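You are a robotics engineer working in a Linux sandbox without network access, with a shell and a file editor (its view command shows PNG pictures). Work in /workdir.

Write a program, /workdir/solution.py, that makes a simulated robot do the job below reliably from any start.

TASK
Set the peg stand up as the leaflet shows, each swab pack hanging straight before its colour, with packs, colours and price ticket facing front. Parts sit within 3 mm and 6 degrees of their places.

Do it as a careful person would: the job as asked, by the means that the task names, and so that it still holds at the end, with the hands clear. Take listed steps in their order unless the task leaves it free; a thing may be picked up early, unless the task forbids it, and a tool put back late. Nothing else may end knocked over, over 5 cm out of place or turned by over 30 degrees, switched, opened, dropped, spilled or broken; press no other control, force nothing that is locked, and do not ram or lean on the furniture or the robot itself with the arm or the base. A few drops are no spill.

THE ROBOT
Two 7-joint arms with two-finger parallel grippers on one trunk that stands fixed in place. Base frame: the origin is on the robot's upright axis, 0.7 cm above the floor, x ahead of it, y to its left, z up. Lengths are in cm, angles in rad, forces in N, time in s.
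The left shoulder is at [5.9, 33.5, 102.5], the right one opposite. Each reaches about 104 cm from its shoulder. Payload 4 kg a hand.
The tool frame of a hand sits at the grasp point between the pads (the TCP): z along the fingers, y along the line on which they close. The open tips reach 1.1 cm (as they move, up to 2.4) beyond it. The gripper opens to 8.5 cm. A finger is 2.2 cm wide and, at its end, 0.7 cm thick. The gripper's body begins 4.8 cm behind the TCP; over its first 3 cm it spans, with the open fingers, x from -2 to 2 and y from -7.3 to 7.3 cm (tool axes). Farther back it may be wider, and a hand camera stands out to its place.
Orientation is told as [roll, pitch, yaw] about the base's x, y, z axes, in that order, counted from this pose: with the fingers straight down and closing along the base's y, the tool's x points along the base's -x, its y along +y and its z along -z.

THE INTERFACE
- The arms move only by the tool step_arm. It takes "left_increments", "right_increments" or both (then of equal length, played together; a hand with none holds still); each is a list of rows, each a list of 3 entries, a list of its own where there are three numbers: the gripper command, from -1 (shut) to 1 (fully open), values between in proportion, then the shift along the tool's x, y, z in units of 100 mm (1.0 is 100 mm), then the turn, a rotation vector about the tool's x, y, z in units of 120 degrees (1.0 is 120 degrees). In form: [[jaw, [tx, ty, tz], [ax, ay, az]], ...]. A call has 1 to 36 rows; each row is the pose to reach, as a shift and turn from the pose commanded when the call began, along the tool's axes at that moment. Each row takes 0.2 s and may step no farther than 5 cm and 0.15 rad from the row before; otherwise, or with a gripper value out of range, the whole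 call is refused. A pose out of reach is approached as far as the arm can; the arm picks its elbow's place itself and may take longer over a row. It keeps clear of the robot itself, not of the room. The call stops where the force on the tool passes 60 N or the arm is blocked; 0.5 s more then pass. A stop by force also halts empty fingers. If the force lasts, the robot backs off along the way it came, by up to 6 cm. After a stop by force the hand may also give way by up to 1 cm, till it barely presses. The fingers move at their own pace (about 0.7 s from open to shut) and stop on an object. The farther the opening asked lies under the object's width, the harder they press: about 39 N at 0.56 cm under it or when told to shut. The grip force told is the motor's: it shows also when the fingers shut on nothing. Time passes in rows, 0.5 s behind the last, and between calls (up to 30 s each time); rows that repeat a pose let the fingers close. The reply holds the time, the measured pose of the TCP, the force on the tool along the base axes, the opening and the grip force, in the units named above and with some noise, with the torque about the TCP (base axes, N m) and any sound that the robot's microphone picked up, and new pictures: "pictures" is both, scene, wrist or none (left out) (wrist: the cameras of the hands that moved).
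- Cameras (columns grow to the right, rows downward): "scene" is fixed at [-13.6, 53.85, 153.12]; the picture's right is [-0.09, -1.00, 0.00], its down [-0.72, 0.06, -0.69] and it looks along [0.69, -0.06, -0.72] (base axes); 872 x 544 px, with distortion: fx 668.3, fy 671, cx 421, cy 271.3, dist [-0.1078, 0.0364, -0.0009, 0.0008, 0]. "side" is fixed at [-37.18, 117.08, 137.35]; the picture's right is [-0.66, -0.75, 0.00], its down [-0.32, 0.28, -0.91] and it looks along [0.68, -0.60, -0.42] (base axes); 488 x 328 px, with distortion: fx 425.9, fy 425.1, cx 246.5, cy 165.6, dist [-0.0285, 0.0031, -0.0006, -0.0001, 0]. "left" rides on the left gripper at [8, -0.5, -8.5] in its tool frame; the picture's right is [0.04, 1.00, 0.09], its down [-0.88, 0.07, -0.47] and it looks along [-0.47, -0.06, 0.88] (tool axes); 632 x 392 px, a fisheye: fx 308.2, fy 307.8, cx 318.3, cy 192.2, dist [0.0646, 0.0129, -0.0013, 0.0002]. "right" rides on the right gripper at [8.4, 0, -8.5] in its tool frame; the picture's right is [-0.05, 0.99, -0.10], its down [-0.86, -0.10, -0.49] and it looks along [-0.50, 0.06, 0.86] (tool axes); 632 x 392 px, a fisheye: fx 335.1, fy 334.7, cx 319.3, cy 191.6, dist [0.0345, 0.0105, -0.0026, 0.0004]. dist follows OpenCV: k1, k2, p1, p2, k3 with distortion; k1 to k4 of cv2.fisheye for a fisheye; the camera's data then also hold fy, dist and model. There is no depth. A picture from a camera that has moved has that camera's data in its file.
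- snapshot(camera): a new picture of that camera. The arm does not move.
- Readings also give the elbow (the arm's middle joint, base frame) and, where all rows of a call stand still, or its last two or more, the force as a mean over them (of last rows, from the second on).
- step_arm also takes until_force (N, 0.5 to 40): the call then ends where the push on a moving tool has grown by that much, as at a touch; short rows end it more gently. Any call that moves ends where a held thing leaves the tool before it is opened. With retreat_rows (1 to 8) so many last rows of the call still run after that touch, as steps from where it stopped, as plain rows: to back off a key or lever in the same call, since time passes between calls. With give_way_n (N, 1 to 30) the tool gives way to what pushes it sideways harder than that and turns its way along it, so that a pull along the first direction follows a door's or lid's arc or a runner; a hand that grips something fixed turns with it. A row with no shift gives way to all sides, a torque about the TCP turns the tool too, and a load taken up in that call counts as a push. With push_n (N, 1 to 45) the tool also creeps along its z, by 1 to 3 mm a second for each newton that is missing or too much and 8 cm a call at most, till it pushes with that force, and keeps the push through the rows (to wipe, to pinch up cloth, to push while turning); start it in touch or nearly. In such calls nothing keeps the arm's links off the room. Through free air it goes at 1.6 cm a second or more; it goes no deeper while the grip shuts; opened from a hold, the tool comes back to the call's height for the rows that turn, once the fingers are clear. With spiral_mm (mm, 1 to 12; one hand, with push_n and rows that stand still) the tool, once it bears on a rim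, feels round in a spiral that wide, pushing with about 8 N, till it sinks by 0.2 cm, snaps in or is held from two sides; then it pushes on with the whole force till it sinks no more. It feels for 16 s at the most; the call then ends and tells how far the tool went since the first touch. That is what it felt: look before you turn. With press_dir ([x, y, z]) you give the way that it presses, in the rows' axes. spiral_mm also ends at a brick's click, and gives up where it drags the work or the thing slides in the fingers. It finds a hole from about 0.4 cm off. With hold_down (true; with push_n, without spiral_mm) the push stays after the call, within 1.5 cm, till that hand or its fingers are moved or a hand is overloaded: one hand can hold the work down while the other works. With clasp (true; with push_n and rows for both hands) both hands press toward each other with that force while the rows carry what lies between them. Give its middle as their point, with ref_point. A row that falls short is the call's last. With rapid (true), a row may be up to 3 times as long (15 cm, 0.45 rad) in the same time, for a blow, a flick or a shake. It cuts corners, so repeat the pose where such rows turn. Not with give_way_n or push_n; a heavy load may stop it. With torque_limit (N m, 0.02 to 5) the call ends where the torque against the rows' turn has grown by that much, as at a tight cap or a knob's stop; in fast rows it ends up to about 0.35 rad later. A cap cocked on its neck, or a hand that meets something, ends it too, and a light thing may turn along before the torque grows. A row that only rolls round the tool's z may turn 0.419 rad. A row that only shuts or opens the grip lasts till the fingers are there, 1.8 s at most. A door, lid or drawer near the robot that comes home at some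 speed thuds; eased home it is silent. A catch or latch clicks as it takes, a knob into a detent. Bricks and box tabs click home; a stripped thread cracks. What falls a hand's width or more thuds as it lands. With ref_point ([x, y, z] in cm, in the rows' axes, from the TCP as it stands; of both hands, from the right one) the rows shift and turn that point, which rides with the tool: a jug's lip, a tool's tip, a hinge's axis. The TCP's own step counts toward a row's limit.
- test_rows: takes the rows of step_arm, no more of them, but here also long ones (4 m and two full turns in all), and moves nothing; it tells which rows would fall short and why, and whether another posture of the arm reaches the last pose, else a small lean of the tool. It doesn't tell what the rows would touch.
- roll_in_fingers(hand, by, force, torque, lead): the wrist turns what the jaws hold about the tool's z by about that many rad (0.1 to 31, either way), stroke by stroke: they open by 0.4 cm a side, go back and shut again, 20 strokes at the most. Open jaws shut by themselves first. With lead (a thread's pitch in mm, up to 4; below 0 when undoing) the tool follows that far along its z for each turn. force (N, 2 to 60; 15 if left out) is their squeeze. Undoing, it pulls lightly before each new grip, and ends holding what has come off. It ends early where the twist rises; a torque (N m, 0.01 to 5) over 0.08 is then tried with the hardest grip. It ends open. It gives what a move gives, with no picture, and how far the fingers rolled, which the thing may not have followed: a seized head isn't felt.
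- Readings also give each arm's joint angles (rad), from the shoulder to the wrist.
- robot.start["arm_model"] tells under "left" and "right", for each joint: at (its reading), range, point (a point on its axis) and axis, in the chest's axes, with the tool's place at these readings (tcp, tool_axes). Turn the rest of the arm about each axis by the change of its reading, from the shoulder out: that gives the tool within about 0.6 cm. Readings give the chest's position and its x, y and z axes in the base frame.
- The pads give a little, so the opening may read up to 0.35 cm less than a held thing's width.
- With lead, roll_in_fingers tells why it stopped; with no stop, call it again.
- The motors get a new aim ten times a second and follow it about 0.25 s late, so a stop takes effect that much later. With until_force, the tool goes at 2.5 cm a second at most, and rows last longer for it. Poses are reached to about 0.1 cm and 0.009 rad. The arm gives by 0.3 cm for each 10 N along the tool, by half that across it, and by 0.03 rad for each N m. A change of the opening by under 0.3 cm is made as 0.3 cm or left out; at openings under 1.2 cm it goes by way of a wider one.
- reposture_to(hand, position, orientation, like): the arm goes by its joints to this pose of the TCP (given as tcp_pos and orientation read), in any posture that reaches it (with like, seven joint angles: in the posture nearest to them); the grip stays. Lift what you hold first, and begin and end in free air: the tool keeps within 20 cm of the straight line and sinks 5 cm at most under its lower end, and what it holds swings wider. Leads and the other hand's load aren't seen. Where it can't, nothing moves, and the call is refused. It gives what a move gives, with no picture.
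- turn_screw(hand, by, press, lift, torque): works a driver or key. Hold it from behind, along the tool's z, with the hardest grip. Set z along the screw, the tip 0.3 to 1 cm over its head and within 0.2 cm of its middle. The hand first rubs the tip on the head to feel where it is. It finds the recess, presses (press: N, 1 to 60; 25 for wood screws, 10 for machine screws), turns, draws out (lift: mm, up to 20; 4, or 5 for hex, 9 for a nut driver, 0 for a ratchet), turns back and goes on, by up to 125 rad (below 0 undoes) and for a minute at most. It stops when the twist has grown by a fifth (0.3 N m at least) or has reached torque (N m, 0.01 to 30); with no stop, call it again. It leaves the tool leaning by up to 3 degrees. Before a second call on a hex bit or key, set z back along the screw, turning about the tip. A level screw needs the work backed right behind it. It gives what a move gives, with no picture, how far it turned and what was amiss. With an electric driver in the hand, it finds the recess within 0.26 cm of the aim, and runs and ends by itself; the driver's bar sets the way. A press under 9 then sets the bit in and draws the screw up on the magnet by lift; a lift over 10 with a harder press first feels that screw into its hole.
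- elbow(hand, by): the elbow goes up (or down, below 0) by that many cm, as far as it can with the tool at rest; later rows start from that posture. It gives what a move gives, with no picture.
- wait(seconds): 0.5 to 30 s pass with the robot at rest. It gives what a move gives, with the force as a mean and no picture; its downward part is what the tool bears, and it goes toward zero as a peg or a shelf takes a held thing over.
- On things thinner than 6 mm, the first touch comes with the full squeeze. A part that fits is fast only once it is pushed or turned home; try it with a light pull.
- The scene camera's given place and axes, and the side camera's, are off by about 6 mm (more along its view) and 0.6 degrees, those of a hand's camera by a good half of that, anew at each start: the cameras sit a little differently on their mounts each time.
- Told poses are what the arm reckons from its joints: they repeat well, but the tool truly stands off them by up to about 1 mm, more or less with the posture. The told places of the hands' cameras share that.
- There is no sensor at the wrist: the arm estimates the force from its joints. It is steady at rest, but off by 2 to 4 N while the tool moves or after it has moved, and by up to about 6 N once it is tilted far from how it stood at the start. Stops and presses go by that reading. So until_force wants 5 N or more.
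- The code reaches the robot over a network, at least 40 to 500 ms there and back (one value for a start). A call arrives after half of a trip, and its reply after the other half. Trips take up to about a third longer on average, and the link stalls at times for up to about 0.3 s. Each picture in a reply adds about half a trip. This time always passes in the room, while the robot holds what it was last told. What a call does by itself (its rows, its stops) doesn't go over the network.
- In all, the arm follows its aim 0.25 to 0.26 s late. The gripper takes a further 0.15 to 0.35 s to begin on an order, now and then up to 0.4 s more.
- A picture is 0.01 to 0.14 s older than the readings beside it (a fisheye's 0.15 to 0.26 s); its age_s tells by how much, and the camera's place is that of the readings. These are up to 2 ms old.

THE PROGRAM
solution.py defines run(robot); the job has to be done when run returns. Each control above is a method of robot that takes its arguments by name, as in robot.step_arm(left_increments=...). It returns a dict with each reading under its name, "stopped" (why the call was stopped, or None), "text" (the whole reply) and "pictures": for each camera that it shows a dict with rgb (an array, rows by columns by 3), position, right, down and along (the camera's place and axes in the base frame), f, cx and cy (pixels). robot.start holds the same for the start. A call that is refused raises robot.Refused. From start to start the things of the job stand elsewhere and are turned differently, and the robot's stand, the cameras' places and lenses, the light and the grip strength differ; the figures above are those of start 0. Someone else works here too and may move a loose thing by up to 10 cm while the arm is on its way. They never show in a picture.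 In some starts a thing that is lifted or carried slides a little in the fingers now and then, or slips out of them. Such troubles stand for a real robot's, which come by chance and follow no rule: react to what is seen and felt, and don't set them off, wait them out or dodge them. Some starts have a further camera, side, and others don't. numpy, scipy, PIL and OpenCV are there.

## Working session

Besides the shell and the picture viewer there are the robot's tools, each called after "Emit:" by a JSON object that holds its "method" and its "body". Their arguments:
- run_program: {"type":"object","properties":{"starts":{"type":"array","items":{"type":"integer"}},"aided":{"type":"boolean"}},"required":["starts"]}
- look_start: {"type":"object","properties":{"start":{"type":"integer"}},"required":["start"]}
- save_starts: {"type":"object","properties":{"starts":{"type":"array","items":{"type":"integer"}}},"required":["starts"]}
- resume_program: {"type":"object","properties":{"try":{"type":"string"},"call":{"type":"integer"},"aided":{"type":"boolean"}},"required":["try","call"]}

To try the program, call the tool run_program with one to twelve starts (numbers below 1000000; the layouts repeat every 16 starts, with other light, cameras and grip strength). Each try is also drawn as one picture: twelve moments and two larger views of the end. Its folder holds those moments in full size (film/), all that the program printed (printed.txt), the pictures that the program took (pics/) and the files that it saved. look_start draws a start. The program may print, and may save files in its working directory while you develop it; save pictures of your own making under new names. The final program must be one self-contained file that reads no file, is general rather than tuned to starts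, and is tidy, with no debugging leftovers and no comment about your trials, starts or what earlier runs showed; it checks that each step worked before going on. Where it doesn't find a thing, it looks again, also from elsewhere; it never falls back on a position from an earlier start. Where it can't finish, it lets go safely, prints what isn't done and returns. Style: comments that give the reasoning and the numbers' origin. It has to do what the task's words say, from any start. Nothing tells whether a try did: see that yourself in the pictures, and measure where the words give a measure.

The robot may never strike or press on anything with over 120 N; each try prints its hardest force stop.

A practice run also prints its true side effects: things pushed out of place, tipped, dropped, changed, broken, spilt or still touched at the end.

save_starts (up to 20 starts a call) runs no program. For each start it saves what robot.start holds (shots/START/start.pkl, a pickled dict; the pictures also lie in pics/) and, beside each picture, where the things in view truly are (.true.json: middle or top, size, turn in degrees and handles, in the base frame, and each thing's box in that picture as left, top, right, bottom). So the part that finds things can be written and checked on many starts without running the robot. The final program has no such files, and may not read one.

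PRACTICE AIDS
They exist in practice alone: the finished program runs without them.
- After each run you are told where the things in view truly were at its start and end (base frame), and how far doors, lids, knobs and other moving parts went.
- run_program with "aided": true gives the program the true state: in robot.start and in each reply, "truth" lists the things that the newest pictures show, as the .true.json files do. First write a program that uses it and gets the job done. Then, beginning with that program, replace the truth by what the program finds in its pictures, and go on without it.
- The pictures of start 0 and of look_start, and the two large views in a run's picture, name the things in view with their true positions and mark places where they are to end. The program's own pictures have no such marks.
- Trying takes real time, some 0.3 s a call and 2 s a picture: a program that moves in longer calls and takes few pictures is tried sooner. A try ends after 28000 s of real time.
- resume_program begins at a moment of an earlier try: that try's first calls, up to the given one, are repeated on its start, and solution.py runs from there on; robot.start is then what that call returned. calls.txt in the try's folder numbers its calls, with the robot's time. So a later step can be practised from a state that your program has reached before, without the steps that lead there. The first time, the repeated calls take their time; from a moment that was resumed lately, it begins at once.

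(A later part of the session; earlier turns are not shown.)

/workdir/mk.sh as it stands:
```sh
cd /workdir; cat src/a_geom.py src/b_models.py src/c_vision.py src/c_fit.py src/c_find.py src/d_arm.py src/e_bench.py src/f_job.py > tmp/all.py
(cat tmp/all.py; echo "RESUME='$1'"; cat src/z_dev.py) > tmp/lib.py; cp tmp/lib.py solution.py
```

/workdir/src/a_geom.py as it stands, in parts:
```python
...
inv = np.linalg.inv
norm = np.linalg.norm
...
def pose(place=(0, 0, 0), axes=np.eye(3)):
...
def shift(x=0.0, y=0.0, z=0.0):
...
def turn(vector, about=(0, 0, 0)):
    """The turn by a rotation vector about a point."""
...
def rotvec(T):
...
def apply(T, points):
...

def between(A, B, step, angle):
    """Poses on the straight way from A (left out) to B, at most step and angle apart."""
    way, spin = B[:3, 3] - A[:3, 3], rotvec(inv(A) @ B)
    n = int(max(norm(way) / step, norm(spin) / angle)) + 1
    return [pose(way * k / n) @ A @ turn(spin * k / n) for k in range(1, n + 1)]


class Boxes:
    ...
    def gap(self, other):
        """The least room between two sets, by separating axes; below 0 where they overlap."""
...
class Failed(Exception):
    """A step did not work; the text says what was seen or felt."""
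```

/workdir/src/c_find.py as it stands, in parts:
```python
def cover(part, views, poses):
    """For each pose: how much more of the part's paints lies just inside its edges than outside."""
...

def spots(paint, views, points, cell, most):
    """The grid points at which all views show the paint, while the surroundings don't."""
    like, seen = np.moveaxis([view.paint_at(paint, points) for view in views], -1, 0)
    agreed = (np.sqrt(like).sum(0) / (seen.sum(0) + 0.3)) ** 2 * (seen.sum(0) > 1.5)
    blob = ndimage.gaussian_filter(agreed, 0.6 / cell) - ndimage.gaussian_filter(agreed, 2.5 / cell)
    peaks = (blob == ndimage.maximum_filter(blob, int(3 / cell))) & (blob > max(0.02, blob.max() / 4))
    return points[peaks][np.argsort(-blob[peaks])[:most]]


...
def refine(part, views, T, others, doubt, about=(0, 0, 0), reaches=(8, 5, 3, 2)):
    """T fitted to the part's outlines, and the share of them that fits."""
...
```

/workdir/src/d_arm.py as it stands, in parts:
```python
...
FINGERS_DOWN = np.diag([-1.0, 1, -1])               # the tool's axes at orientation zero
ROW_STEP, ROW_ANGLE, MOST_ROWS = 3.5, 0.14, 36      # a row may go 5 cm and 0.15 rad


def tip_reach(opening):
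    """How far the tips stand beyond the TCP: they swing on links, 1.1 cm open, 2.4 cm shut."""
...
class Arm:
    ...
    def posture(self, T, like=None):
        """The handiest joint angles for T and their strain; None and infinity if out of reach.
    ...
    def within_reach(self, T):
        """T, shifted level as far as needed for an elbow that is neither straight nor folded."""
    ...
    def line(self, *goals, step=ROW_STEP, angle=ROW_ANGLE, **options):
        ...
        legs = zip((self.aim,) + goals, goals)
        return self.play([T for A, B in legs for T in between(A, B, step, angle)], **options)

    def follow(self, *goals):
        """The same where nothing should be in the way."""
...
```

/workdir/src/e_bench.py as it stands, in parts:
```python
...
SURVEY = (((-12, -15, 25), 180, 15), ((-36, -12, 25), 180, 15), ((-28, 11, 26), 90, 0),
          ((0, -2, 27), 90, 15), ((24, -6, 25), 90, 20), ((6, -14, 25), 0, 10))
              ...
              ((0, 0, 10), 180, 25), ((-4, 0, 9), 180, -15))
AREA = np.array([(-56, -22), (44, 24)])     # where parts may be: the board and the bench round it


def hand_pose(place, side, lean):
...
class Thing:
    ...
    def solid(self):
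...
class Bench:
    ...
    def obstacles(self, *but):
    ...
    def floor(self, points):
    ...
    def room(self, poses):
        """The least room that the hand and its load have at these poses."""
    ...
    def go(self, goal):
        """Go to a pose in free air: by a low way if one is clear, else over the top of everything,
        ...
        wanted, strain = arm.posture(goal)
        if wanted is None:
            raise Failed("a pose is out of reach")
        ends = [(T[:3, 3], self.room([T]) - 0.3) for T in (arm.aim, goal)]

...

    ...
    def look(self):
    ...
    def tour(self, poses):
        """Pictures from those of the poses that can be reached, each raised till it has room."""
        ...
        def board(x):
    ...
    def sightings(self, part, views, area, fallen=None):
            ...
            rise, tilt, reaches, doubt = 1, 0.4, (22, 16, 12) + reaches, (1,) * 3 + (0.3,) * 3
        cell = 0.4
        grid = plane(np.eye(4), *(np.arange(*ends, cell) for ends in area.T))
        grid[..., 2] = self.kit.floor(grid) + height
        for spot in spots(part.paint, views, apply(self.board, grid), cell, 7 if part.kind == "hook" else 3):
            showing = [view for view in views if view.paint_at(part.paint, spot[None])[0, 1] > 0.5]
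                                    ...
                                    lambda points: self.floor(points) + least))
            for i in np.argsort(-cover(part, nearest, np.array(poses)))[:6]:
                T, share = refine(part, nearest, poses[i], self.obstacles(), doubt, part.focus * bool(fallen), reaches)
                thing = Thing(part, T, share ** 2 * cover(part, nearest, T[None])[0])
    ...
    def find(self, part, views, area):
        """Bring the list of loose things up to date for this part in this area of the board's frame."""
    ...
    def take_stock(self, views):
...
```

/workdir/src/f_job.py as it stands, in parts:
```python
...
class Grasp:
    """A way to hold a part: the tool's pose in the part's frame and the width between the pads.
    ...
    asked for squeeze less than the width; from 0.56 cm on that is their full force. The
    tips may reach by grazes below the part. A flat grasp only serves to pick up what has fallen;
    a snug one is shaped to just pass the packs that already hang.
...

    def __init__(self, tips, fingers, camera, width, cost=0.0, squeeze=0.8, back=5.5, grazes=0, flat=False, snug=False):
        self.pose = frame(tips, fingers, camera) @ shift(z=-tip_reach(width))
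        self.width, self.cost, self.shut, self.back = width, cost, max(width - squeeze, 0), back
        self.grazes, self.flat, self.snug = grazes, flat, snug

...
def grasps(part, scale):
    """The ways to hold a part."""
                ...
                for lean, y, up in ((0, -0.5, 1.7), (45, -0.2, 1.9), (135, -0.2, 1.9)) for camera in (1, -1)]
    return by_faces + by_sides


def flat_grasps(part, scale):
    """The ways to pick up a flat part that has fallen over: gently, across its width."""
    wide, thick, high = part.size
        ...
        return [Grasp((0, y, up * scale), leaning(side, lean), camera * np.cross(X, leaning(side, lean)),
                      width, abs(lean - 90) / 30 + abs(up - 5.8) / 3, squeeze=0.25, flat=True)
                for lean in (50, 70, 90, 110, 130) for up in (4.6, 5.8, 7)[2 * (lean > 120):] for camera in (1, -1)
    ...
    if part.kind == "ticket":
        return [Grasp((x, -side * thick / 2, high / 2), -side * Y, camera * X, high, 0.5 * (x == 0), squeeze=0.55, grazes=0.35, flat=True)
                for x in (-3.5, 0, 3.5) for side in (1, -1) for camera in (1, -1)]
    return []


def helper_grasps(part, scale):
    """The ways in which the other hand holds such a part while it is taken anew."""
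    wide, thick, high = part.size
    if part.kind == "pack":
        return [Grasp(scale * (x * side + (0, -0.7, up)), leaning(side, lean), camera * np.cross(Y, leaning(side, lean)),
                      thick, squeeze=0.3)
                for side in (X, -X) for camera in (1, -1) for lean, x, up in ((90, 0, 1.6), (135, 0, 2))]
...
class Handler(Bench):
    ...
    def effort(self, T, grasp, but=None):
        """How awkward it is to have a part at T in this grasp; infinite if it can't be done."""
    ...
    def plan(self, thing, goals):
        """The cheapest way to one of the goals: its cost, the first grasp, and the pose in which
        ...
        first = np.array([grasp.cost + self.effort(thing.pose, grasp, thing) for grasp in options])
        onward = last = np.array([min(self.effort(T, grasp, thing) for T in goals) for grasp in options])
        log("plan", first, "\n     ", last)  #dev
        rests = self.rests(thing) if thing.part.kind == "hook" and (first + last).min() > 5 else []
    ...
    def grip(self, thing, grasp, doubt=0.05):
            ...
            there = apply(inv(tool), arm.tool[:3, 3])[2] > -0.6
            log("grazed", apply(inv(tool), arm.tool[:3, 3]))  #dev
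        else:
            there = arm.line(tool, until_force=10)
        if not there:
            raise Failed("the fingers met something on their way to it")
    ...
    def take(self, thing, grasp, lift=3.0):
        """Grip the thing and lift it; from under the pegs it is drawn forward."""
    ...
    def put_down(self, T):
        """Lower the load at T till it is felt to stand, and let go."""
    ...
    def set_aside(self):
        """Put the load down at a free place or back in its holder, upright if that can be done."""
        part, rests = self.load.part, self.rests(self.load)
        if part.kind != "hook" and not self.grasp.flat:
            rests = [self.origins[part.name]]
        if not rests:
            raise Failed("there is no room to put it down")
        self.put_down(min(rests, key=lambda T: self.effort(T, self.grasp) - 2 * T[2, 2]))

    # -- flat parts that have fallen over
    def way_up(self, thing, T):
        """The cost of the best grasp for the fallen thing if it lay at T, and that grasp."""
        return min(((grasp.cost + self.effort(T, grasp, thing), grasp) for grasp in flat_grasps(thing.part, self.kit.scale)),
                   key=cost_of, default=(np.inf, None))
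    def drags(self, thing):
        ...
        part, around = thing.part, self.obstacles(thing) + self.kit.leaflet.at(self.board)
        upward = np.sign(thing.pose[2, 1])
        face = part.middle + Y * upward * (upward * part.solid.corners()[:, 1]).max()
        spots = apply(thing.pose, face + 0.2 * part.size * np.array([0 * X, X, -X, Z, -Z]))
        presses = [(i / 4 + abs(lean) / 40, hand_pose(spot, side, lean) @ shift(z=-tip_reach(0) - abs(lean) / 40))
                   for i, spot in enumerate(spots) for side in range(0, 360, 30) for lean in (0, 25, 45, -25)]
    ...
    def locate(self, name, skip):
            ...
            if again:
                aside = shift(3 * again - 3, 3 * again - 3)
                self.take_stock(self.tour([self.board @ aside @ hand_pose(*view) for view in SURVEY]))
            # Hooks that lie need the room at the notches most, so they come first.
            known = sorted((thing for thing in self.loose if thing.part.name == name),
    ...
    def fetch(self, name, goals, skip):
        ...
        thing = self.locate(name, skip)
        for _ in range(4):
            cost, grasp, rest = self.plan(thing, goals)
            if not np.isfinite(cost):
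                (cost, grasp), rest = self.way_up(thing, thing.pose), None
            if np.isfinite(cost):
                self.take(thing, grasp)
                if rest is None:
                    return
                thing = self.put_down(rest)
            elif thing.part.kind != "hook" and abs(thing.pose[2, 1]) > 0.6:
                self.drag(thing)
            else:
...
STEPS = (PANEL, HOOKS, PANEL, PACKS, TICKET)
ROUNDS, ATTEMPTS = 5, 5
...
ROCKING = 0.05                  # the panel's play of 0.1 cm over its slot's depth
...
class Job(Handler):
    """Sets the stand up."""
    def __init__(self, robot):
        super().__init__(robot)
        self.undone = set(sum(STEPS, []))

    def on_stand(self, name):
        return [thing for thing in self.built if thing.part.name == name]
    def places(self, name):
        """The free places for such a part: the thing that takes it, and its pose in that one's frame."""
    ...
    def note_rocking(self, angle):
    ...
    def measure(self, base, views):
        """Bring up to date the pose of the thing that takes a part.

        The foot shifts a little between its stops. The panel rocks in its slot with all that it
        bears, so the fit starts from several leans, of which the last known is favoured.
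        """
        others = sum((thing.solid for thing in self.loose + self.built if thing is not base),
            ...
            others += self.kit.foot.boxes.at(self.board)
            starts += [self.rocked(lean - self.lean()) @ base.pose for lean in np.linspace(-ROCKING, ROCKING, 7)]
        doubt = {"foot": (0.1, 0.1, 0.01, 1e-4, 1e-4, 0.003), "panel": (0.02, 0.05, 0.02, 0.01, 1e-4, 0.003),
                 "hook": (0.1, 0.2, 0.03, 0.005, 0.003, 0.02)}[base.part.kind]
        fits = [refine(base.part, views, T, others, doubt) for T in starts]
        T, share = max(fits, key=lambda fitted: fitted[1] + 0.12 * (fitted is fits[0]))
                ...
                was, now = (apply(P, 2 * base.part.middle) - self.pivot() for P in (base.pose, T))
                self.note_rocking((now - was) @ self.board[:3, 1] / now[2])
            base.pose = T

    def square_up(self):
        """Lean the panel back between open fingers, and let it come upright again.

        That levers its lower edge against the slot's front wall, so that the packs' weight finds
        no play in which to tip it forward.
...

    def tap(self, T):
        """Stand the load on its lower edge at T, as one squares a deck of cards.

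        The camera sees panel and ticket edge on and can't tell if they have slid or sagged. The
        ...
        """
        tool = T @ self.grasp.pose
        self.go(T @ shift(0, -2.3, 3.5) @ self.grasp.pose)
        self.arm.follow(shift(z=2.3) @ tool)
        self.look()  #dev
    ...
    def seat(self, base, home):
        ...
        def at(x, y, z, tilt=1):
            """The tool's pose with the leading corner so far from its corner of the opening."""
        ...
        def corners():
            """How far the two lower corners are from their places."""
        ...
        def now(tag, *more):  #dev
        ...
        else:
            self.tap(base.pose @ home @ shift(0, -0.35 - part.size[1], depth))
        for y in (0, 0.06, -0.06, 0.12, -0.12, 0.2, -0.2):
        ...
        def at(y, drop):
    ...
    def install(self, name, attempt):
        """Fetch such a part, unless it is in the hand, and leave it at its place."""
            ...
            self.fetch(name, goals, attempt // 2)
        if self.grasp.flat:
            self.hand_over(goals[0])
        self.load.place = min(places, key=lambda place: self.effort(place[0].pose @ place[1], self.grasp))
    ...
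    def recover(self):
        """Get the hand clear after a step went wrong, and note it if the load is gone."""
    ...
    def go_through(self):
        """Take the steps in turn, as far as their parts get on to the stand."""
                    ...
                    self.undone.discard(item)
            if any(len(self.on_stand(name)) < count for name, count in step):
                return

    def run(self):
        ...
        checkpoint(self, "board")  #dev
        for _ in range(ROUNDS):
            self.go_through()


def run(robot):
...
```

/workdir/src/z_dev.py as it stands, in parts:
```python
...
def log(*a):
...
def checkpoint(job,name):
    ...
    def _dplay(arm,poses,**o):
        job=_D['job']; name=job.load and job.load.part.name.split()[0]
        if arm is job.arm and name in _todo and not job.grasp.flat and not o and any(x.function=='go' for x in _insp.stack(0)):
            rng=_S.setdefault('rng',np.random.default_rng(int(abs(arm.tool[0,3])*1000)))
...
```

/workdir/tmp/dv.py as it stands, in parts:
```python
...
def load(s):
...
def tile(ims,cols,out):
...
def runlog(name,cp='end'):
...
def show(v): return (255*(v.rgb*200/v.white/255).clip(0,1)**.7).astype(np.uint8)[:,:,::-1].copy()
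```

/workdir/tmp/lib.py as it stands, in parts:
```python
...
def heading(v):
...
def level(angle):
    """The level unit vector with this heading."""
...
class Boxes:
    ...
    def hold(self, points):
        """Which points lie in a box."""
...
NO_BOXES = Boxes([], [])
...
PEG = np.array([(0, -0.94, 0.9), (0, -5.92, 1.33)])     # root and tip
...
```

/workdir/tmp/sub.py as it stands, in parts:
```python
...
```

View /workdir/tmp/a.jpg

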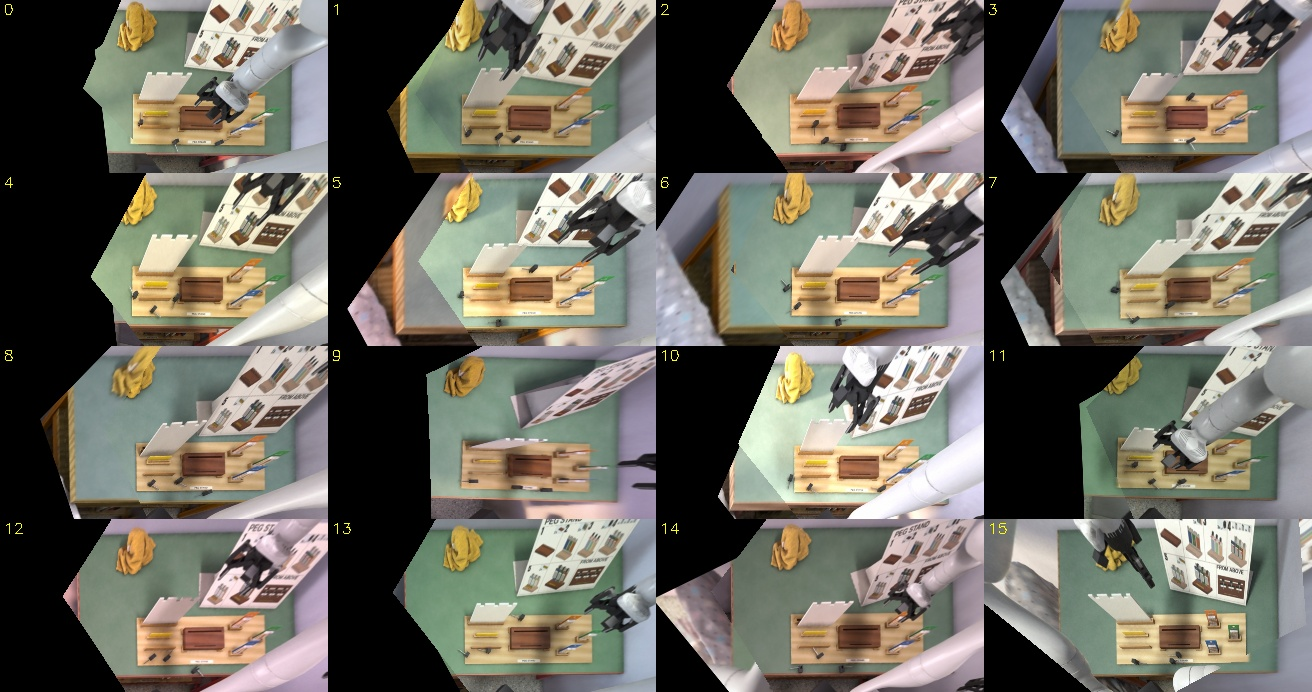

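```bash
cd /workdir && cp -r src src_021 && cd tmp && cat > e1.py <<'E'
from sub import *
sub('a_geom.py',('''    """Poses on the straight way from A (left out) to B, at most step and angle apart."""
    way, spin = B[:3, 3] - A[:3, 3], rotvec(inv(A) @ B)
    n = int(max(norm(way) / step, norm(spin) / angle)) + 1
''','''    """Poses on the straight way from A (left out) to B, at most step and angle apart, and each
    at most sink under the one before."""
    way, spin = B[:3, 3] - A[:3, 3], rotvec(inv(A) @ B)
    n = int(max(norm(way) / step, norm(spin) / angle, -way[2] / sink)) + 1
'''),('def between(A, B, step, angle):','def between(A, B, step, angle, sink=np.inf):'))
sub('d_arm.py',('''# a row may go 5 cm and 0.15 rad
''','''# a row may go 5 cm and 0.15 rad
# A stop comes 0.25 s late, and what stands on the bench can't yield downward: so that way is slow.
ROW_SINK = 1.5
'''),('for T in between(A, B, step, angle)], **options)','for T in between(A, B, step, angle, ROW_SINK)], **options)'))
sub('e_bench.py',('''AREA = np.array([(-56, -22), (44, 24)])     # where parts may be: the board and the bench round it
''','''OUTSKIRTS = (((38, 0, 25), 90, 30), ((-38, 20, 26), 120, 15), ((-54, 10, 25), 150, 15), ((-56, -10, 25), 180, 15))
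AREA = np.array([(-70, -22), (50, 30)])     # where parts may be: the bench, as far back as the leaflet
'''),('''        if wanted is None:
            raise Failed("a pose is out of reach")
''','''        if wanted is None or self.room([goal]) < -0.3:
            raise Failed("a pose is out of reach or taken up")
'''))
sub('f_job.py',('''    return by_faces + by_sides
''','''    # Where its block is hemmed in, it is lifted out by the peg.
    by_peg = [Grasp(scale * PEG[1] + 1.5 * Y + 0.6 * fingers, fingers, camera * across, 2 * PEG_RADIUS, 4, rough=True)
              for fingers, across in ((X, Y), (-X, Y), (Z, Y), (-Z, Y), (Y, X), (Y, Z)) for camera in (1, -1)]
    return by_faces + by_sides + by_peg
'''),
('A flat grasp only serves to pick up what has fallen;','A rough grasp only serves to pick up what has fallen;'),
('grazes=0, flat=False, snug','grazes=0, rough=False, snug'),('self.grazes, self.flat, self.snug = grazes, flat, snug','self.grazes, self.rough, self.snug = grazes, rough, snug'),
('squeeze=0.25, flat=True','squeeze=0.25, rough=True'),('grazes=0.35, flat=True','grazes=0.35, rough=True'),
('''        onward = last = np.array([min(self.effort(T, grasp, thing) for T in goals) for grasp in options])
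''','''        onward = last = np.array([np.inf if grasp.rough else min(self.effort(T, grasp, thing) for T in goals)
                                  for grasp in options])
'''),
('''            log("grazed", apply(inv(tool), arm.tool[:3, 3]))  #dev
''','''            log("grazed", apply(inv(tool), arm.tool[:3, 3]))  #dev
            # The tips swing forward as they close, and would drag the board along.
            arm.follow(arm.aim @ shift(z=tip_reach(arm.opening) - tip_reach(grasp.width)))
'''),
('''        if part.kind != "hook" and not self.grasp.flat:
            rests = [self.origins[part.name]]
        if not rests:
            raise Failed("there is no room to put it down")
        self.put_down(min(rests, key=lambda T: self.effort(T, self.grasp) - 2 * T[2, 2]))
''','''        options = [(self.effort(T, self.grasp) - 2 * T[2, 2], T) for T in self.rests(self.load)]
        if part.kind != "hook" and not self.grasp.rough:
            options += [(self.effort(T, self.grasp) - 9, T) for T in self.origins[part.name] @ [np.eye(4), turn(np.pi * Z)]]
        cost, T = min(options, key=cost_of, default=(np.inf, None))
        if not np.isfinite(cost):
            raise Failed("there is no room to put it down")
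        self.put_down(T)
'''),('''        part, rests = self.load.part, self.rests(self.load)
''','''        part = self.load.part
'''),('        if self.grasp.flat:\n','        if self.grasp.rough:\n'),
('''        The foot shifts a little between its stops. The panel rocks in its slot with all that it
        bears, so the fit starts from several leans, of which the last known is favoured.
''','''        The board is loose on the bench, and the panel rocks in its slot with all that it bears. So
        the fit starts from several places or leans, of which the last known is favoured.
'''),
('''for lean in np.linspace(-ROCKING, ROCKING, 7)]
''','''for lean in np.linspace(-ROCKING, ROCKING, 7)]
        else:
            starts += [base.pose @ shift(x, y) for x in (-0.5, 0, 0.5) for y in (-0.8, -0.4, 0, 0.4, 0.8)]
'''),
('''                self.note_rocking((now - was) @ self.board[:3, 1] / now[2])
''','''                self.note_rocking((now - was) @ self.board[:3, 1] / now[2])
            elif norm((T - self.board)[:3, 3]) > 0.25:      # more than the foot's play between its stops
                log("BOARD MOVED", (inv(self.board) @ T)[:3, 3])  #dev
                for thing in self.built:
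                    thing.pose = T @ inv(self.board) @ thing.pose
                self.board = T
'''),
('''    def tap(self, T):
        """Stand the load on its lower edge at T, as one squares a deck of cards.
''','''    def tap(self, foot, place):
        """Stand the load on its lower edge at this place on the foot, as one squares a deck of cards.
'''),
('''        tool = T @ self.grasp.pose
        self.go(T @ shift(0, -2.3, 3.5) @ self.grasp.pose)
''','''        self.go(foot.pose @ place @ shift(0, -2.3, 3.5) @ self.grasp.pose)
        self.measure(foot, [self.look()])
        tool = foot.pose @ place @ self.grasp.pose
'''),
('self.tap(base.pose @ home @ shift(0,','self.tap(base, home @ shift(0,'),
('''                aside = shift(3 * again - 3, 3 * again - 3)
                self.take_stock(self.tour([self.board @ aside @ hand_pose(*view) for view in SURVEY]))
''','''                aside = shift(3 * again - 3, 3 * again - 3)
                self.take_stock(self.tour([self.board @ aside @ hand_pose(*view) for view in SURVEY + OUTSKIRTS]))
'''),
)
sub('z_dev.py',('job.grasp.flat','job.grasp.rough'))
E
python3 e1.py && cd .. && sh mk.sh && cd tmp && cat > t42.py <<'E'
from t31 import *
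J=job('021_start8'); lib.log=lambda *a:None; k=J.kit.scale
print([(t.part.name,(inv(J.board)@t.pose)[:3,3].round()) for t in J.loose+J.built])
for v in OUTSKIRTS:
    T=J.board@hand_pose(*v); print(v,J.arm.posture(T)[1],J.arm.posture(J.arm.within_reach(T))[1],J.room([T]))
goals=[b.pose@h for b,h in J.places('hook')]
for th in [t for t in J.loose if t.part.kind=='hook']:
    t=time.time(); c,g,r=J.plan(th,goals); print(c,g.rough,r is not None,time.time()-t)
rng=np.random.default_rng(0); J.loose=[t for t in J.loose if t.part.kind!='hook']; p=J.kit.hook; G=grasps(p,k); n=0; bad=[]; peg=0
t=time.time()
while n<250:
    xy=rng.uniform((-45,-16),(20,18)); i=rng.integers(5); T=J.board@shift(*xy,J.kit.floor(xy))@turn(rng.uniform(0,7)*Z)@p.stances[i][0]
    if p.solid.at(shift(z=.05)@T).gap(J.obstacles()+(J.kit.ground+J.kit.leaflet).at(J.board))<0: continue
    n+=1; e=[np.isfinite(J.effort(T,g)) for g in G]
    if not any(e): bad.append((xy.round().tolist(),int(i)))
    elif not any(e[:-12]): peg+=1
print(n,peg,len(bad),bad,time.time()-t)
E
python3 t42.py
```

```text
[('blue pack', array([18., -7., -0.])), ('green pack', array([28.,  0., -0.])), ('orange pack', array([18.,  7., -0.])), ('ticket', array([-24.,   3.,  -0.])), ('hook', array([-24.,  -3.,   1.])), ('panel', array([-0.,  3.,  0.])), ('hook', array([ 6.,  3., 15.])), ('hook', array([-6.,  3., 15.]))]
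((38, 0, 25), 90, 30) 0.22283824751848091 0.22283824751848091 13.43121609321177
((-38, 20, 26), 120, 15) 0.01306879126655979 0.01306879126655979 13.683914952097044
((-54, 10, 25), 150, 15) 0.03957388181209082 0.03957388181209082 22.10929574379714
((-56, -10, 25), 180, 15) 0.10482975870159048 0.10482975870159048 24.506176360532557
11.92296331963247 True True 3.1443583965301514
250 56 38 [([16.0, -4.0], 3), ([7.0, 15.0], 2), ([3.0, 5.0], 4), ([7.0, 0.0], 0), ([9.0, -3.0], 4), ([-17.0, 4.0], 4), ([4.0, -1.0], 0), ([14.0, -4.0], 1), ([-7.0, 0.0], 1), ([8.0, -3.0], 0), ([-1.0, 12.0], 2), ([10.0, 1.0], 3), ([-8.0, 16.0], 4), ([-5.0, -3.0], 2), ([-16.0, -2.0], 2), ([13.0, -0.0], 4), ([-2.0, -1.0], 0), ([-2.0, 9.0], 4), ([12.0, 4.0], 0), ([-14.0, 3.0], 3), ([-2.0, 10.0], 4), ([-4.0, 1.0], 2), ([-1.0, 13.0], 4), ([10.0, 1.0], 3), ([-20.0, 12.0], 4), ([-1.0, -2.0], 4), ([5.0, 8.0], 4), ([14.0, 12.0], 2), ([15.0, -11.0], 4), ([-8.0, 2.0], 0), ([-19.0, -12.0], 4), ([-0.0, 18.0], 4), ([-9.0, -3.0], 1), ([9.0, -1.0], 0), ([-2.0, -4.0], 4), ([15.0, 13.0], 2), ([-26.0, 11.0], 4), ([14.0, -3.0], 4)] 12.457163333892822
```

```bash
cd /workdir/tmp && cat > e2.py <<'E'
from sub import *
span('f_job.py','    # Where its block is hemmed in','def flat_grasps','    return by_faces + by_sides\n\n\n')
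sub('f_job.py',('''def flat_grasps(part, scale):
    """The ways to pick up a flat part that has fallen over: gently, across its width."""''','''def rough_grasps(part, scale):
    """The ways to pick up a part that has fallen: a flat one gently, across its width."""'''),
('''                for x in (-3.5, 0, 3.5) for side in (1, -1) for camera in (1, -1)]
    return []
''','''                for x in (-3.5, 0, 3.5) for side in (1, -1) for camera in (1, -1)]
    if part.kind == "hook":
        # Where its block is hemmed in, it is lifted out by the peg, from whatever side is free.
        return [Grasp(scale * (along * PEG[1] + (1 - along) * PEG[0]) + 0.5 * np.cos(lean) ** 4 * fingers, fingers,
                      camera * np.cross(np.cross(side, Y), fingers), 2 * PEG_RADIUS, abs(lean), rough=True)
                for around in np.radians(np.arange(0, 360, 22.5)) for side in [turn(around * Y)[:3, 2]]
                for lean in (-0.6, -0.3, 0, 0.3, 0.6, 1, QUARTER) for fingers in [np.sin(lean) * Y - np.cos(lean) * side]
                for along in (0.45, 0.85) for camera in (1, -1)]
    return []
'''),('for grasp in flat_grasps(','for grasp in rough_grasps('),
('''np.array([np.inf if grasp.rough else min(self.effort(T, grasp, thing) for T in goals)
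                                  for grasp in options])''','''np.array([min(self.effort(T, grasp, thing) for T in goals) for grasp in options])'''))
E
python3 e2.py && cd .. && sh mk.sh && cd tmp && sed -i 's/G=grasps(p,k);/G=grasps(p,k); N=len(G); G+=rough_grasps(p,k);/; s/e\[:-12\]/e[:N]/' t42.py && python3 t42.py | tail -1
```

```text
250 88 6 [([4.0, -1.0], 0), ([-7.0, 0.0], 1), ([-5.0, -3.0], 2), ([12.0, 4.0], 0), ([-0.0, 18.0], 4), ([14.0, -3.0], 4)] 114.34809494018555
```

```bash
cd /workdir/tmp && cat > e3.py <<'E'
from sub import *
sub('f_job.py',('''        upward = np.sign(thing.pose[2, 1])
        face = part.middle + Y * upward * (upward * part.solid.corners()[:, 1]).max()
        spots = apply(thing.pose, face + 0.2 * part.size * np.array([0 * X, X, -X, Z, -Z]))
''','''        inside = apply(thing.pose, part.middle + 0.2 * part.size * np.array([0 * X, X, -X, Z, -Z]))
        spots = [spot for column in np.linspace(inside + 3 * Z, inside, axis=1) for spot in column[thing.solid.hold(column)][:1]]
'''),
('        self.put_down(T)\n\n    # -- flat parts that have fallen over','        return self.put_down(T)\n\n    # -- parts that have fallen'),
('''            if np.isfinite(cost):
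                self.take(thing, grasp)
                if rest is None:
                    return
                thing = self.put_down(rest)
            elif thing.part.kind != "hook" and abs(thing.pose[2, 1]) > 0.6:
''','''            if np.isfinite(cost):
                self.take(thing, grasp)
                if rest is None and not (grasp.rough and name == "hook"):
                    return
                thing = self.set_aside() if rest is None else self.put_down(rest)
            elif name == "hook" or abs(thing.pose[2, 1]) > 0.6:
'''),('for _ in range(4):\n            cost, grasp','for _ in range(5):\n            cost, grasp'),
('''        for _ in range(ROUNDS):
            self.go_through()
''','''        for _ in range(ROUNDS):
            if self.setbacks < 2:
                self.go_through()
'''),('''        self.undone = set(sum(STEPS, []))

''','''        self.undone, self.setbacks = set(sum(STEPS, [])), 0

'''),('''            if any(len(self.on_stand(name)) < count for name, count in step):
''','''            if any(len(self.on_stand(name)) < count for name, count in step):
                self.setbacks += 1
'''))
E
python3 e3.py && cd .. && cat >> src/z_dev.py <<'E'
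if 'quit' in RESUME:
    def _q(job):
        job.helper.follow(job.helper.within_reach(shift(y=-20, z=3) @ job.helper.aim)); job.find_board(); checkpoint(job,'board')
        try: job.install('panel',0)
        except Failed as e: log('TROUBLE',e); job.recover()
        th=job.loose[-1]; checkpoint(job,'fell')
        a=level(heading(th.middle - job.arm.shoulder) + QUARTER); job.look_at(th.pose[:3,3],[Z+.5*a,Z,Z-.5*a],32)
        job.tour([job.board @ hand_pose(*view) for view in SURVEY])
    Job.run=_q
E
sh mk.sh drop:panel:quit
```

```text
(no output)
```

Emit:
{"method": "run_program", "body": {"starts": [0,1,2,3,5,11], "aided": true}}

```text
start 0: the program ran to its end; ended at 139 s after 71 calls; force stops 0; side effects: none; picture: runs/022_start0/film.png
truly, at the start (base frame, cm): back panel middle [43.6, 68.6, 81.6], turned 131.0 degrees; peg hook middle [32.4, 43.4, 74.1], turned -29.0 degrees; blue swab pack middle [59.1, 24.1, 77.7], turned -49.0 degrees; peg hook middle [30.5, 68.1, 74.1], turned 130.0 degrees; green swab pack middle [72.3, 20.5, 77.7], turned -49.0 degrees; peg hook middle [51.3, 26.4, 74.1], turned 63.0 degrees; orange swab pack middle [70.3, 34.0, 77.7], turned -49.0 degrees; price ticket middle [38.0, 63.7, 74.1], turned 131.0 degrees; stand foot middle [52.8, 43.7, 73.5], turned -49.0 degrees; peg stand board middle [52.8, 43.7, 73.0], turned -49.0 degrees
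truly, at the end (base frame, cm): back panel middle [59.8, 53.0, 73.9], turned -49.0 degrees; peg hook middle [32.4, 43.4, 74.1], turned -29.0 degrees; blue swab pack middle [59.1, 24.1, 77.7], turned -49.0 degrees; peg hook middle [30.5, 68.1, 74.1], turned 130.0 degrees; green swab pack middle [72.3, 20.5, 77.7], turned -49.0 degrees; peg hook middle [51.3, 26.4, 74.1], turned 63.0 degrees; orange swab pack middle [70.3, 34.0, 77.7], turned -49.0 degrees; price ticket middle [38.0, 63.7, 74.1], turned 131.0 degrees; stand foot middle [52.8, 43.7, 73.5], turned -49.0 degrees; peg stand board middle [52.8, 43.7, 73.0], turned -49.0 degrees
Not done: blue pack, green pack, hook, orange pack, panel, ticket

start 1: the program ran to its end; ended at 138 s after 72 calls; force stops 0; side effects: none; picture: runs/022_start1/film.png
truly, at the start (base frame, cm): back panel middle [39.8, 78.0, 82.1], turned 133.0 degrees; peg hook middle [37.6, 53.8, 74.7], turned -165.0 degrees; blue swab pack middle [58.3, 34.7, 78.3], turned -48.0 degrees; peg hook middle [24.1, 74.8, 74.7], turned 154.0 degrees; green swab pack middle [71.2, 31.2, 78.3], turned -48.0 degrees; peg hook middle [31.6, 57.4, 74.7], turned -35.0 degrees; orange swab pack middle [69.2, 44.4, 78.3], turned -48.0 degrees; price ticket middle [37.2, 73.2, 74.8], turned 132.0 degrees
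truly, at the end (base frame, cm): back panel middle [49.7, 76.2, 74.7], turned 20.0 degrees; peg hook middle [37.6, 53.8, 74.7], turned -165.0 degrees; blue swab pack middle [58.3, 34.7, 78.3], turned -48.0 degrees; peg hook middle [24.1, 74.8, 74.7], turned 154.0 degrees; green swab pack middle [71.2, 31.2, 78.3], turned -48.0 degrees; peg hook middle [31.6, 57.4, 74.7], turned -35.0 degrees; orange swab pack middle [69.2, 44.4, 78.3], turned -48.0 degrees; price ticket middle [37.2, 73.2, 74.8], turned 132.0 degrees; stand foot middle [52.0, 53.8, 74.1], turned -48.0 degrees; peg stand board middle [52.0, 53.8, 73.7], turned -48.0 degrees
Not done: blue pack, green pack, hook, orange pack, panel, ticket

start 2: the program ran to its end; ended at 135 s after 71 calls; force stops 0; side effects: pegs pack0 on the floor; picture: runs/022_start2/film.png
truly, at the start (base frame, cm): back panel middle [38.3, 74.0, 81.3], turned 136.0 degrees; peg hook middle [28.3, 52.4, 73.9], turned 47.0 degrees; blue swab pack middle [56.7, 32.0, 77.5], turned -44.0 degrees; peg hook middle [26.8, 62.3, 74.7], turned -44.0 degrees; green swab pack middle [69.8, 29.4, 77.5], turned -44.0 degrees; peg hook middle [31.4, 46.3, 72.2], turned -15.0 degrees; orange swab pack middle [66.9, 42.4, 77.5], turned -44.0 degrees; price ticket middle [33.2, 68.8, 74.0], turned 136.0 degrees; stand foot middle [49.2, 50.6, 73.3], turned -44.0 degrees; peg stand board middle [49.2, 50.6, 72.9], turned -44.0 degrees
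truly, at the end (base frame, cm): back panel middle [48.2, 44.1, 75.0], turned -4.0 degrees; peg hook middle [28.3, 52.4, 73.9], turned 47.0 degrees; blue swab pack middle [64.4, 19.8, 0.0], turned 55.0 degrees; peg hook middle [26.8, 62.3, 74.7], turned -44.0 degrees; green swab pack middle [69.8, 29.4, 77.5], turned -44.0 degrees; peg hook middle [31.4, 46.3, 72.2], turned -15.0 degrees; orange swab pack middle [66.9, 42.4, 77.5], turned -44.0 degrees; price ticket middle [33.2, 68.8, 74.0], turned 136.0 degrees; stand foot middle [49.2, 50.6, 73.3], turned -44.0 degrees; peg stand board middle [49.2, 50.6, 72.9], turned -44.0 degrees
Not done: blue pack, green pack, hook, orange pack, panel, ticket

start 3: the program ran to its end; ended at 157 s after 72 calls; force stops 0; side effects: none; picture: runs/022_start3/film.png
truly, at the start (base frame, cm): back panel middle [46.5, 70.4, 80.8], turned 129.0 degrees; peg hook middle [23.4, 73.1, 72.8], turned -164.0 degrees; blue swab pack middle [59.7, 28.1, 77.1], turned -51.0 degrees; peg hook middle [64.6, 50.0, 73.7], turned 19.0 degrees; green swab pack middle [72.0, 24.3, 77.1], turned -51.0 degrees; peg hook middle [44.7, 35.2, 73.7], turned -23.0 degrees; orange swab pack middle [70.6, 37.0, 77.1], turned -51.0 degrees; price ticket middle [41.0, 66.0, 73.8], turned 129.0 degrees; stand foot middle [54.4, 46.7, 73.1], turned -51.0 degrees; peg stand board middle [54.4, 46.7, 72.7], turned -51.0 degrees
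truly, at the end (base frame, cm): back panel middle [38.5, 62.6, 75.3], turned 110.0 degrees; peg hook middle [23.4, 73.1, 72.8], turned -164.0 degrees; blue swab pack middle [59.7, 28.1, 77.1], turned -51.0 degrees; peg hook middle [64.6, 50.0, 73.7], turned 19.0 degrees; green swab pack middle [72.0, 24.3, 77.1], turned -51.0 degrees; peg hook middle [44.7, 35.2, 73.7], turned -23.0 degrees; orange swab pack middle [70.6, 37.0, 77.1], turned -51.0 degrees; price ticket middle [40.9, 65.9, 73.7], turned 129.0 degrees; stand foot middle [54.4, 46.7, 73.1], turned -51.0 degrees; peg stand board middle [54.4, 46.7, 72.7], turned -51.0 degrees
Not done: blue pack, green pack, hook, orange pack, panel, ticket

start 5: the program ran to its end; ended at 142 s after 72 calls; force stops 0; side effects: none; picture: runs/022_start5/film.png
truly, at the start (base frame, cm): back panel middle [48.0, 71.9, 82.3], turned 129.0 degrees; peg hook middle [32.4, 72.9, 74.6], turned 24.0 degrees; blue swab pack middle [61.2, 29.7, 78.7], turned -51.0 degrees; peg hook middle [31.1, 51.8, 73.5], turned -73.0 degrees; green swab pack middle [73.5, 25.8, 78.7], turned -51.0 degrees; peg hook middle [63.4, 56.0, 75.2], turned -148.0 degrees; orange swab pack middle [72.1, 38.5, 78.7], turned -51.0 degrees; price ticket middle [42.6, 67.5, 75.3], turned 129.0 degrees; stand foot middle [55.9, 48.2, 74.7], turned -51.0 degrees; peg stand board middle [55.9, 48.2, 74.2], turned -51.0 degrees
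truly, at the end (base frame, cm): back panel middle [64.7, 57.8, 75.5], turned -34.0 degrees; peg hook middle [32.4, 72.9, 74.6], turned 24.0 degrees; blue swab pack middle [61.2, 29.7, 78.7], turned -51.0 degrees; peg hook middle [31.1, 51.8, 73.5], turned -73.0 degrees; green swab pack middle [73.5, 25.8, 78.7], turned -51.0 degrees; peg hook middle [61.3, 52.5, 75.2], turned -146.0 degrees; orange swab pack middle [72.1, 38.5, 78.7], turned -51.0 degrees; price ticket middle [42.6, 67.5, 75.3], turned 129.0 degrees; stand foot middle [55.9, 48.2, 74.7], turned -51.0 degrees; peg stand board middle [55.9, 48.2, 74.2], turned -51.0 degrees
Not done: blue pack, green pack, hook, orange pack, panel, ticket

start 11: the program ran to its end; ended at 135 s after 73 calls; force stops 0; side effects: none; picture: runs/022_start11/film.png
truly, at the start (base frame, cm): back panel middle [32.0, 75.0, 83.2], turned 130.0 degrees; peg hook middle [24.6, 55.2, 75.7], turned 2.0 degrees; blue swab pack middle [52.0, 32.6, 79.4], turned -46.0 degrees; peg hook middle [22.9, 72.4, 75.7], turned -138.0 degrees; green swab pack middle [65.1, 29.4, 79.4], turned -46.0 degrees; peg hook middle [33.3, 46.2, 75.7], turned -91.0 degrees; orange swab pack middle [62.7, 42.8, 79.4], turned -46.0 degrees; price ticket middle [29.4, 70.9, 75.8], turned 134.0 degrees; stand foot middle [44.9, 51.7, 75.1], turned -46.0 degrees; peg stand board middle [44.9, 51.7, 74.7], turned -46.0 degrees
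truly, at the end (base frame, cm): back panel middle [43.2, 57.1, 76.8], turned 38.0 degrees; peg hook middle [24.6, 55.2, 75.7], turned 2.0 degrees; blue swab pack middle [52.0, 32.6, 79.4], turned -46.0 degrees; peg hook middle [22.9, 72.4, 75.7], turned -138.0 degrees; green swab pack middle [65.1, 29.5, 79.4], turned -46.0 degrees; peg hook middle [33.3, 46.2, 75.7], turned -91.0 degrees; orange swab pack middle [62.7, 42.8, 79.4], turned -46.0 degrees; price ticket middle [29.4, 70.9, 75.8], turned 134.0 degrees; stand foot middle [44.9, 51.7, 75.1], turned -46.0 degrees; peg stand board middle [44.9, 51.7, 74.7], turned -46.0 degrees
Not done: blue pack, green pack, hook, orange pack, panel, ticket
```

```bash
cd /workdir/tmp && cat > t43.py <<'E'
from dv import *
ims=[]
for s in (0,1,2,3,5,11):
    st,L=runlog('022_start%d'%s); 
    t=[t for e in L for t in e['truth'] if 'panel' in t['name']][-1]; print(s,apply(inv(st['board']),t['centre']),t.get('tilt'),t['foot_top_z']-st['board'][2,3])
    e=min(L[-9:],key=lambda e:norm(e['v'].pixels(np.array([t['centre']]))[0]-(316,160))); ims.append(cv2.resize(show(e['v']),None,fx=.75,fy=.75))
tile(ims,3,'a.jpg')
E
python3 t43.py; grep -hE "DROPPED|gripped" ../runs/022*/dbg.txt
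```

```text
0 [-2.41 11.33  1.8 ] 103 [-0.8  4.3]
1 [-18.31  13.2    1.84] 94 [-0.86  4.44]
2 [ 3.91 -5.24  2.96] 90 [2.56 3.36]
3 [-22.37  -2.17   3.47] 101 [0.87 5.97]
5 [-1.81 12.75  2.05] 107 [-0.85  5.05]
11 [-5.12  2.58  3.08] 90 [2.68 3.48]
[41 87s] gripped 0.79 0.793 [-0.9 -0.5  0.3]
[44 95s] DROPPED panel 24 27 [-1.095  0.325  6.958]
[41 84s] gripped 0.76 0.78 [1.1 0.9 1.1]
[44 90s] DROPPED panel 15 27 [-10.475   2.246   7.005]
[43 88s] gripped 0.8 0.796 [ 0.2 -1.   1. ]
[46 93s] DROPPED panel 12 27 [-13.254   3.418   7.048]
[42 86s] gripped 0.76 0.772 [ 0.6  0.  -1. ]
[45 94s] DROPPED panel 21 27 [-4.161  1.144  7.06 ]
[43 104s] gripped 0.76 0.751 [-0.1  0.8 -0.4]
[46 109s] DROPPED panel 6 27 [-18.181   7.069   6.836]
[42 89s] gripped 0.77 0.743 [-0.8 -1.2 -0.1]
[45 97s] DROPPED panel 22 27 [-3.139  0.718  7.01 ]
```

View /workdir/tmp/a.jpg

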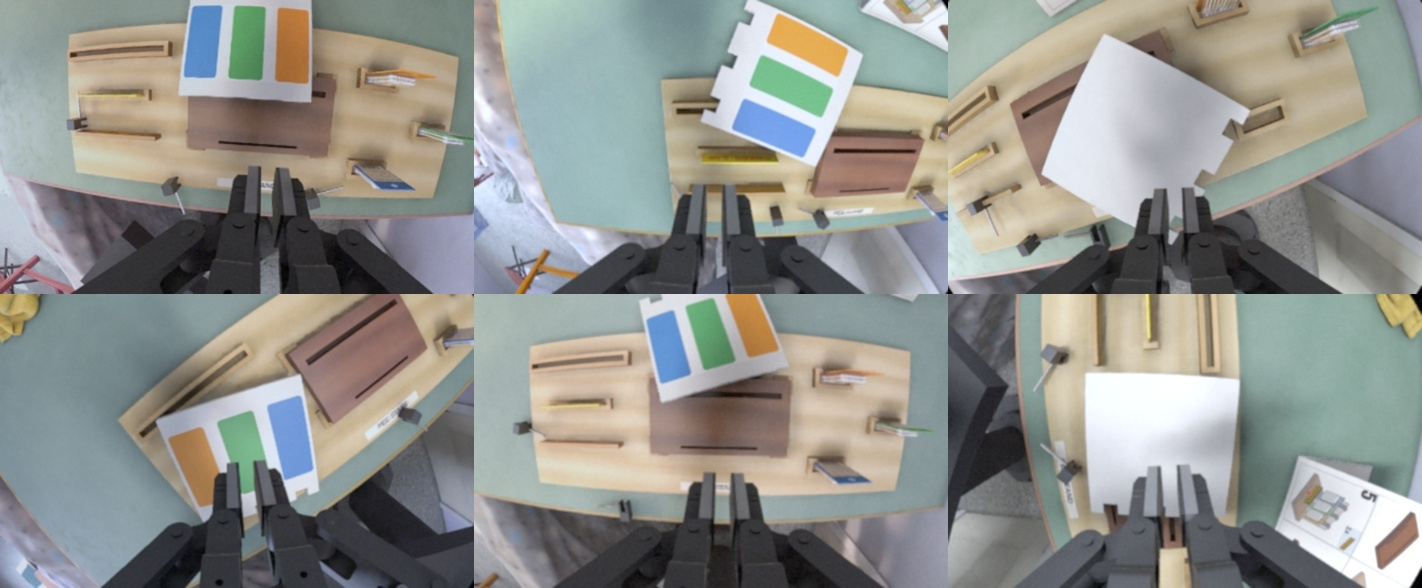

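```bash
cd /workdir/tmp && cat > e4.py <<'E'
from sub import *
sub('c_find.py',('''def spots(paint, views, points, cell, most):
    """The grid points at which all views show the paint, while the surroundings don't."""''','''def spots(paint, views, points, radius, most):
    """The grid points round which all views show the paint, for so many cells but no farther."""'''),
('gaussian_filter(agreed, 0.6 / cell) - ndimage.gaussian_filter(agreed, 2.5 / cell)','gaussian_filter(agreed, radius) - ndimage.gaussian_filter(agreed, 4.2 * radius)'),
('int(3 / cell)','int(5 * radius)'))
sub('e_bench.py',('''        cell = 0.4
''','''        cell, square = 0.4, fallen and part.kind == "panel"
'''),('apply(self.board, grid), cell, 7 if','apply(self.board, grid), (5 if square else 0.6) / cell, 7 if'),
('''            for i in np.argsort(-cover(part, nearest, np.array(poses)))[:6]:
''','''            if square:                      # only the notches tell which edge is the top
                T = max((refine(part, nearest, T, NO_BOXES, doubt, part.focus, reaches) for T in poses), key=lambda fitted: fitted[1])[0]
                poses = [T @ turn(i * QUARTER * Y, part.middle) for i in range(4)]
            for i in np.argsort(-cover(part, nearest, np.array(poses)))[:6]:
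'''))
E
python3 e4.py; cd ..; sh mk.sh; cd tmp; cat > t44.py <<'E'
from t31 import *
import sys
ims=[]
for s in (0,1,2,3,5,11):
  run='022_start%d'%s; J=job(run); st,L=runlog(run); lib.report=lambda *a:None; p=J.kit.panel
  t=[t for e in L for t in e['truth'] if 'panel' in t['name']][-1]
  c=apply(inv(J.board),J.loose[-1].middle)[:2]
  for V,area in (([e['v'] for e in L if 'look_at' in e['tag']][-3:],c+[[-11],[11]]),([e['v'] for e in L[-7:-1]],AREA)):
    t0=time.time(); J.fell={'panel':X}; J.loose=[x for x in J.loose if x.part.kind!='panel']; J.find(p,V,area); F=[x for x in J.loose if x.part.kind=='panel']
    print(s,[(round(x.merit,2),round(x.dev[0],2),x.middle-t['centre'],round(np.degrees(heading(x.pose[:3,0]))),round(np.degrees(np.arccos(x.pose[2,2])))) for x in F],t['yaw'],t['tilt'],round(time.time()-t0))
E
python3 t44.py
```

```text
0 [(np.float64(0.31), np.float64(0.94), array([-0.09,  0.06, -0.17]), -49, 103)] -49.0 103 2
0 [(np.float64(0.12), np.float64(0.61), array([25.42, -9.41,  1.71]), -76, 118)] -49.0 103 4
1 [(np.float64(0.28), np.float64(0.95), array([ 0.09, -0.09, -0.04]), 20, 94)] 20.0 94 2
1 [(np.float64(0.11), np.float64(0.52), array([28.53, -8.16,  4.71]), -147, 88)] 20.0 94 5
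2 [(np.float64(0.51), np.float64(0.94), array([-0.15,  0.11, -0.11]), -4, 90)] -4.0 90 2
2 [(np.float64(0.48), np.float64(0.86), array([-0.15,  0.13, -0.02]), -4, 89)] -4.0 90 6
3 [(np.float64(0.33), np.float64(0.88), array([-0.1,  0. ,  0. ]), 110, 100)] 110.0 101 2
3 [(np.float64(0.3), np.float64(0.87), array([-0.12, -0.08,  0.08]), 110, 101)] 110.0 101 5
5 [(np.float64(0.15), np.float64(0.71), array([-0.13, -0.01,  0.23]), 57, 90)] -34.0 107 2
5 [] -34.0 107 5
11 [(np.float64(0.54), np.float64(0.87), array([-0.15, -0.05, -0.17]), 38, 90)] 38.0 90 2
11 [(np.float64(0.53), np.float64(0.88), array([-0.13, -0.05,  0.06]), 38, 89)] 38.0 90 6
```

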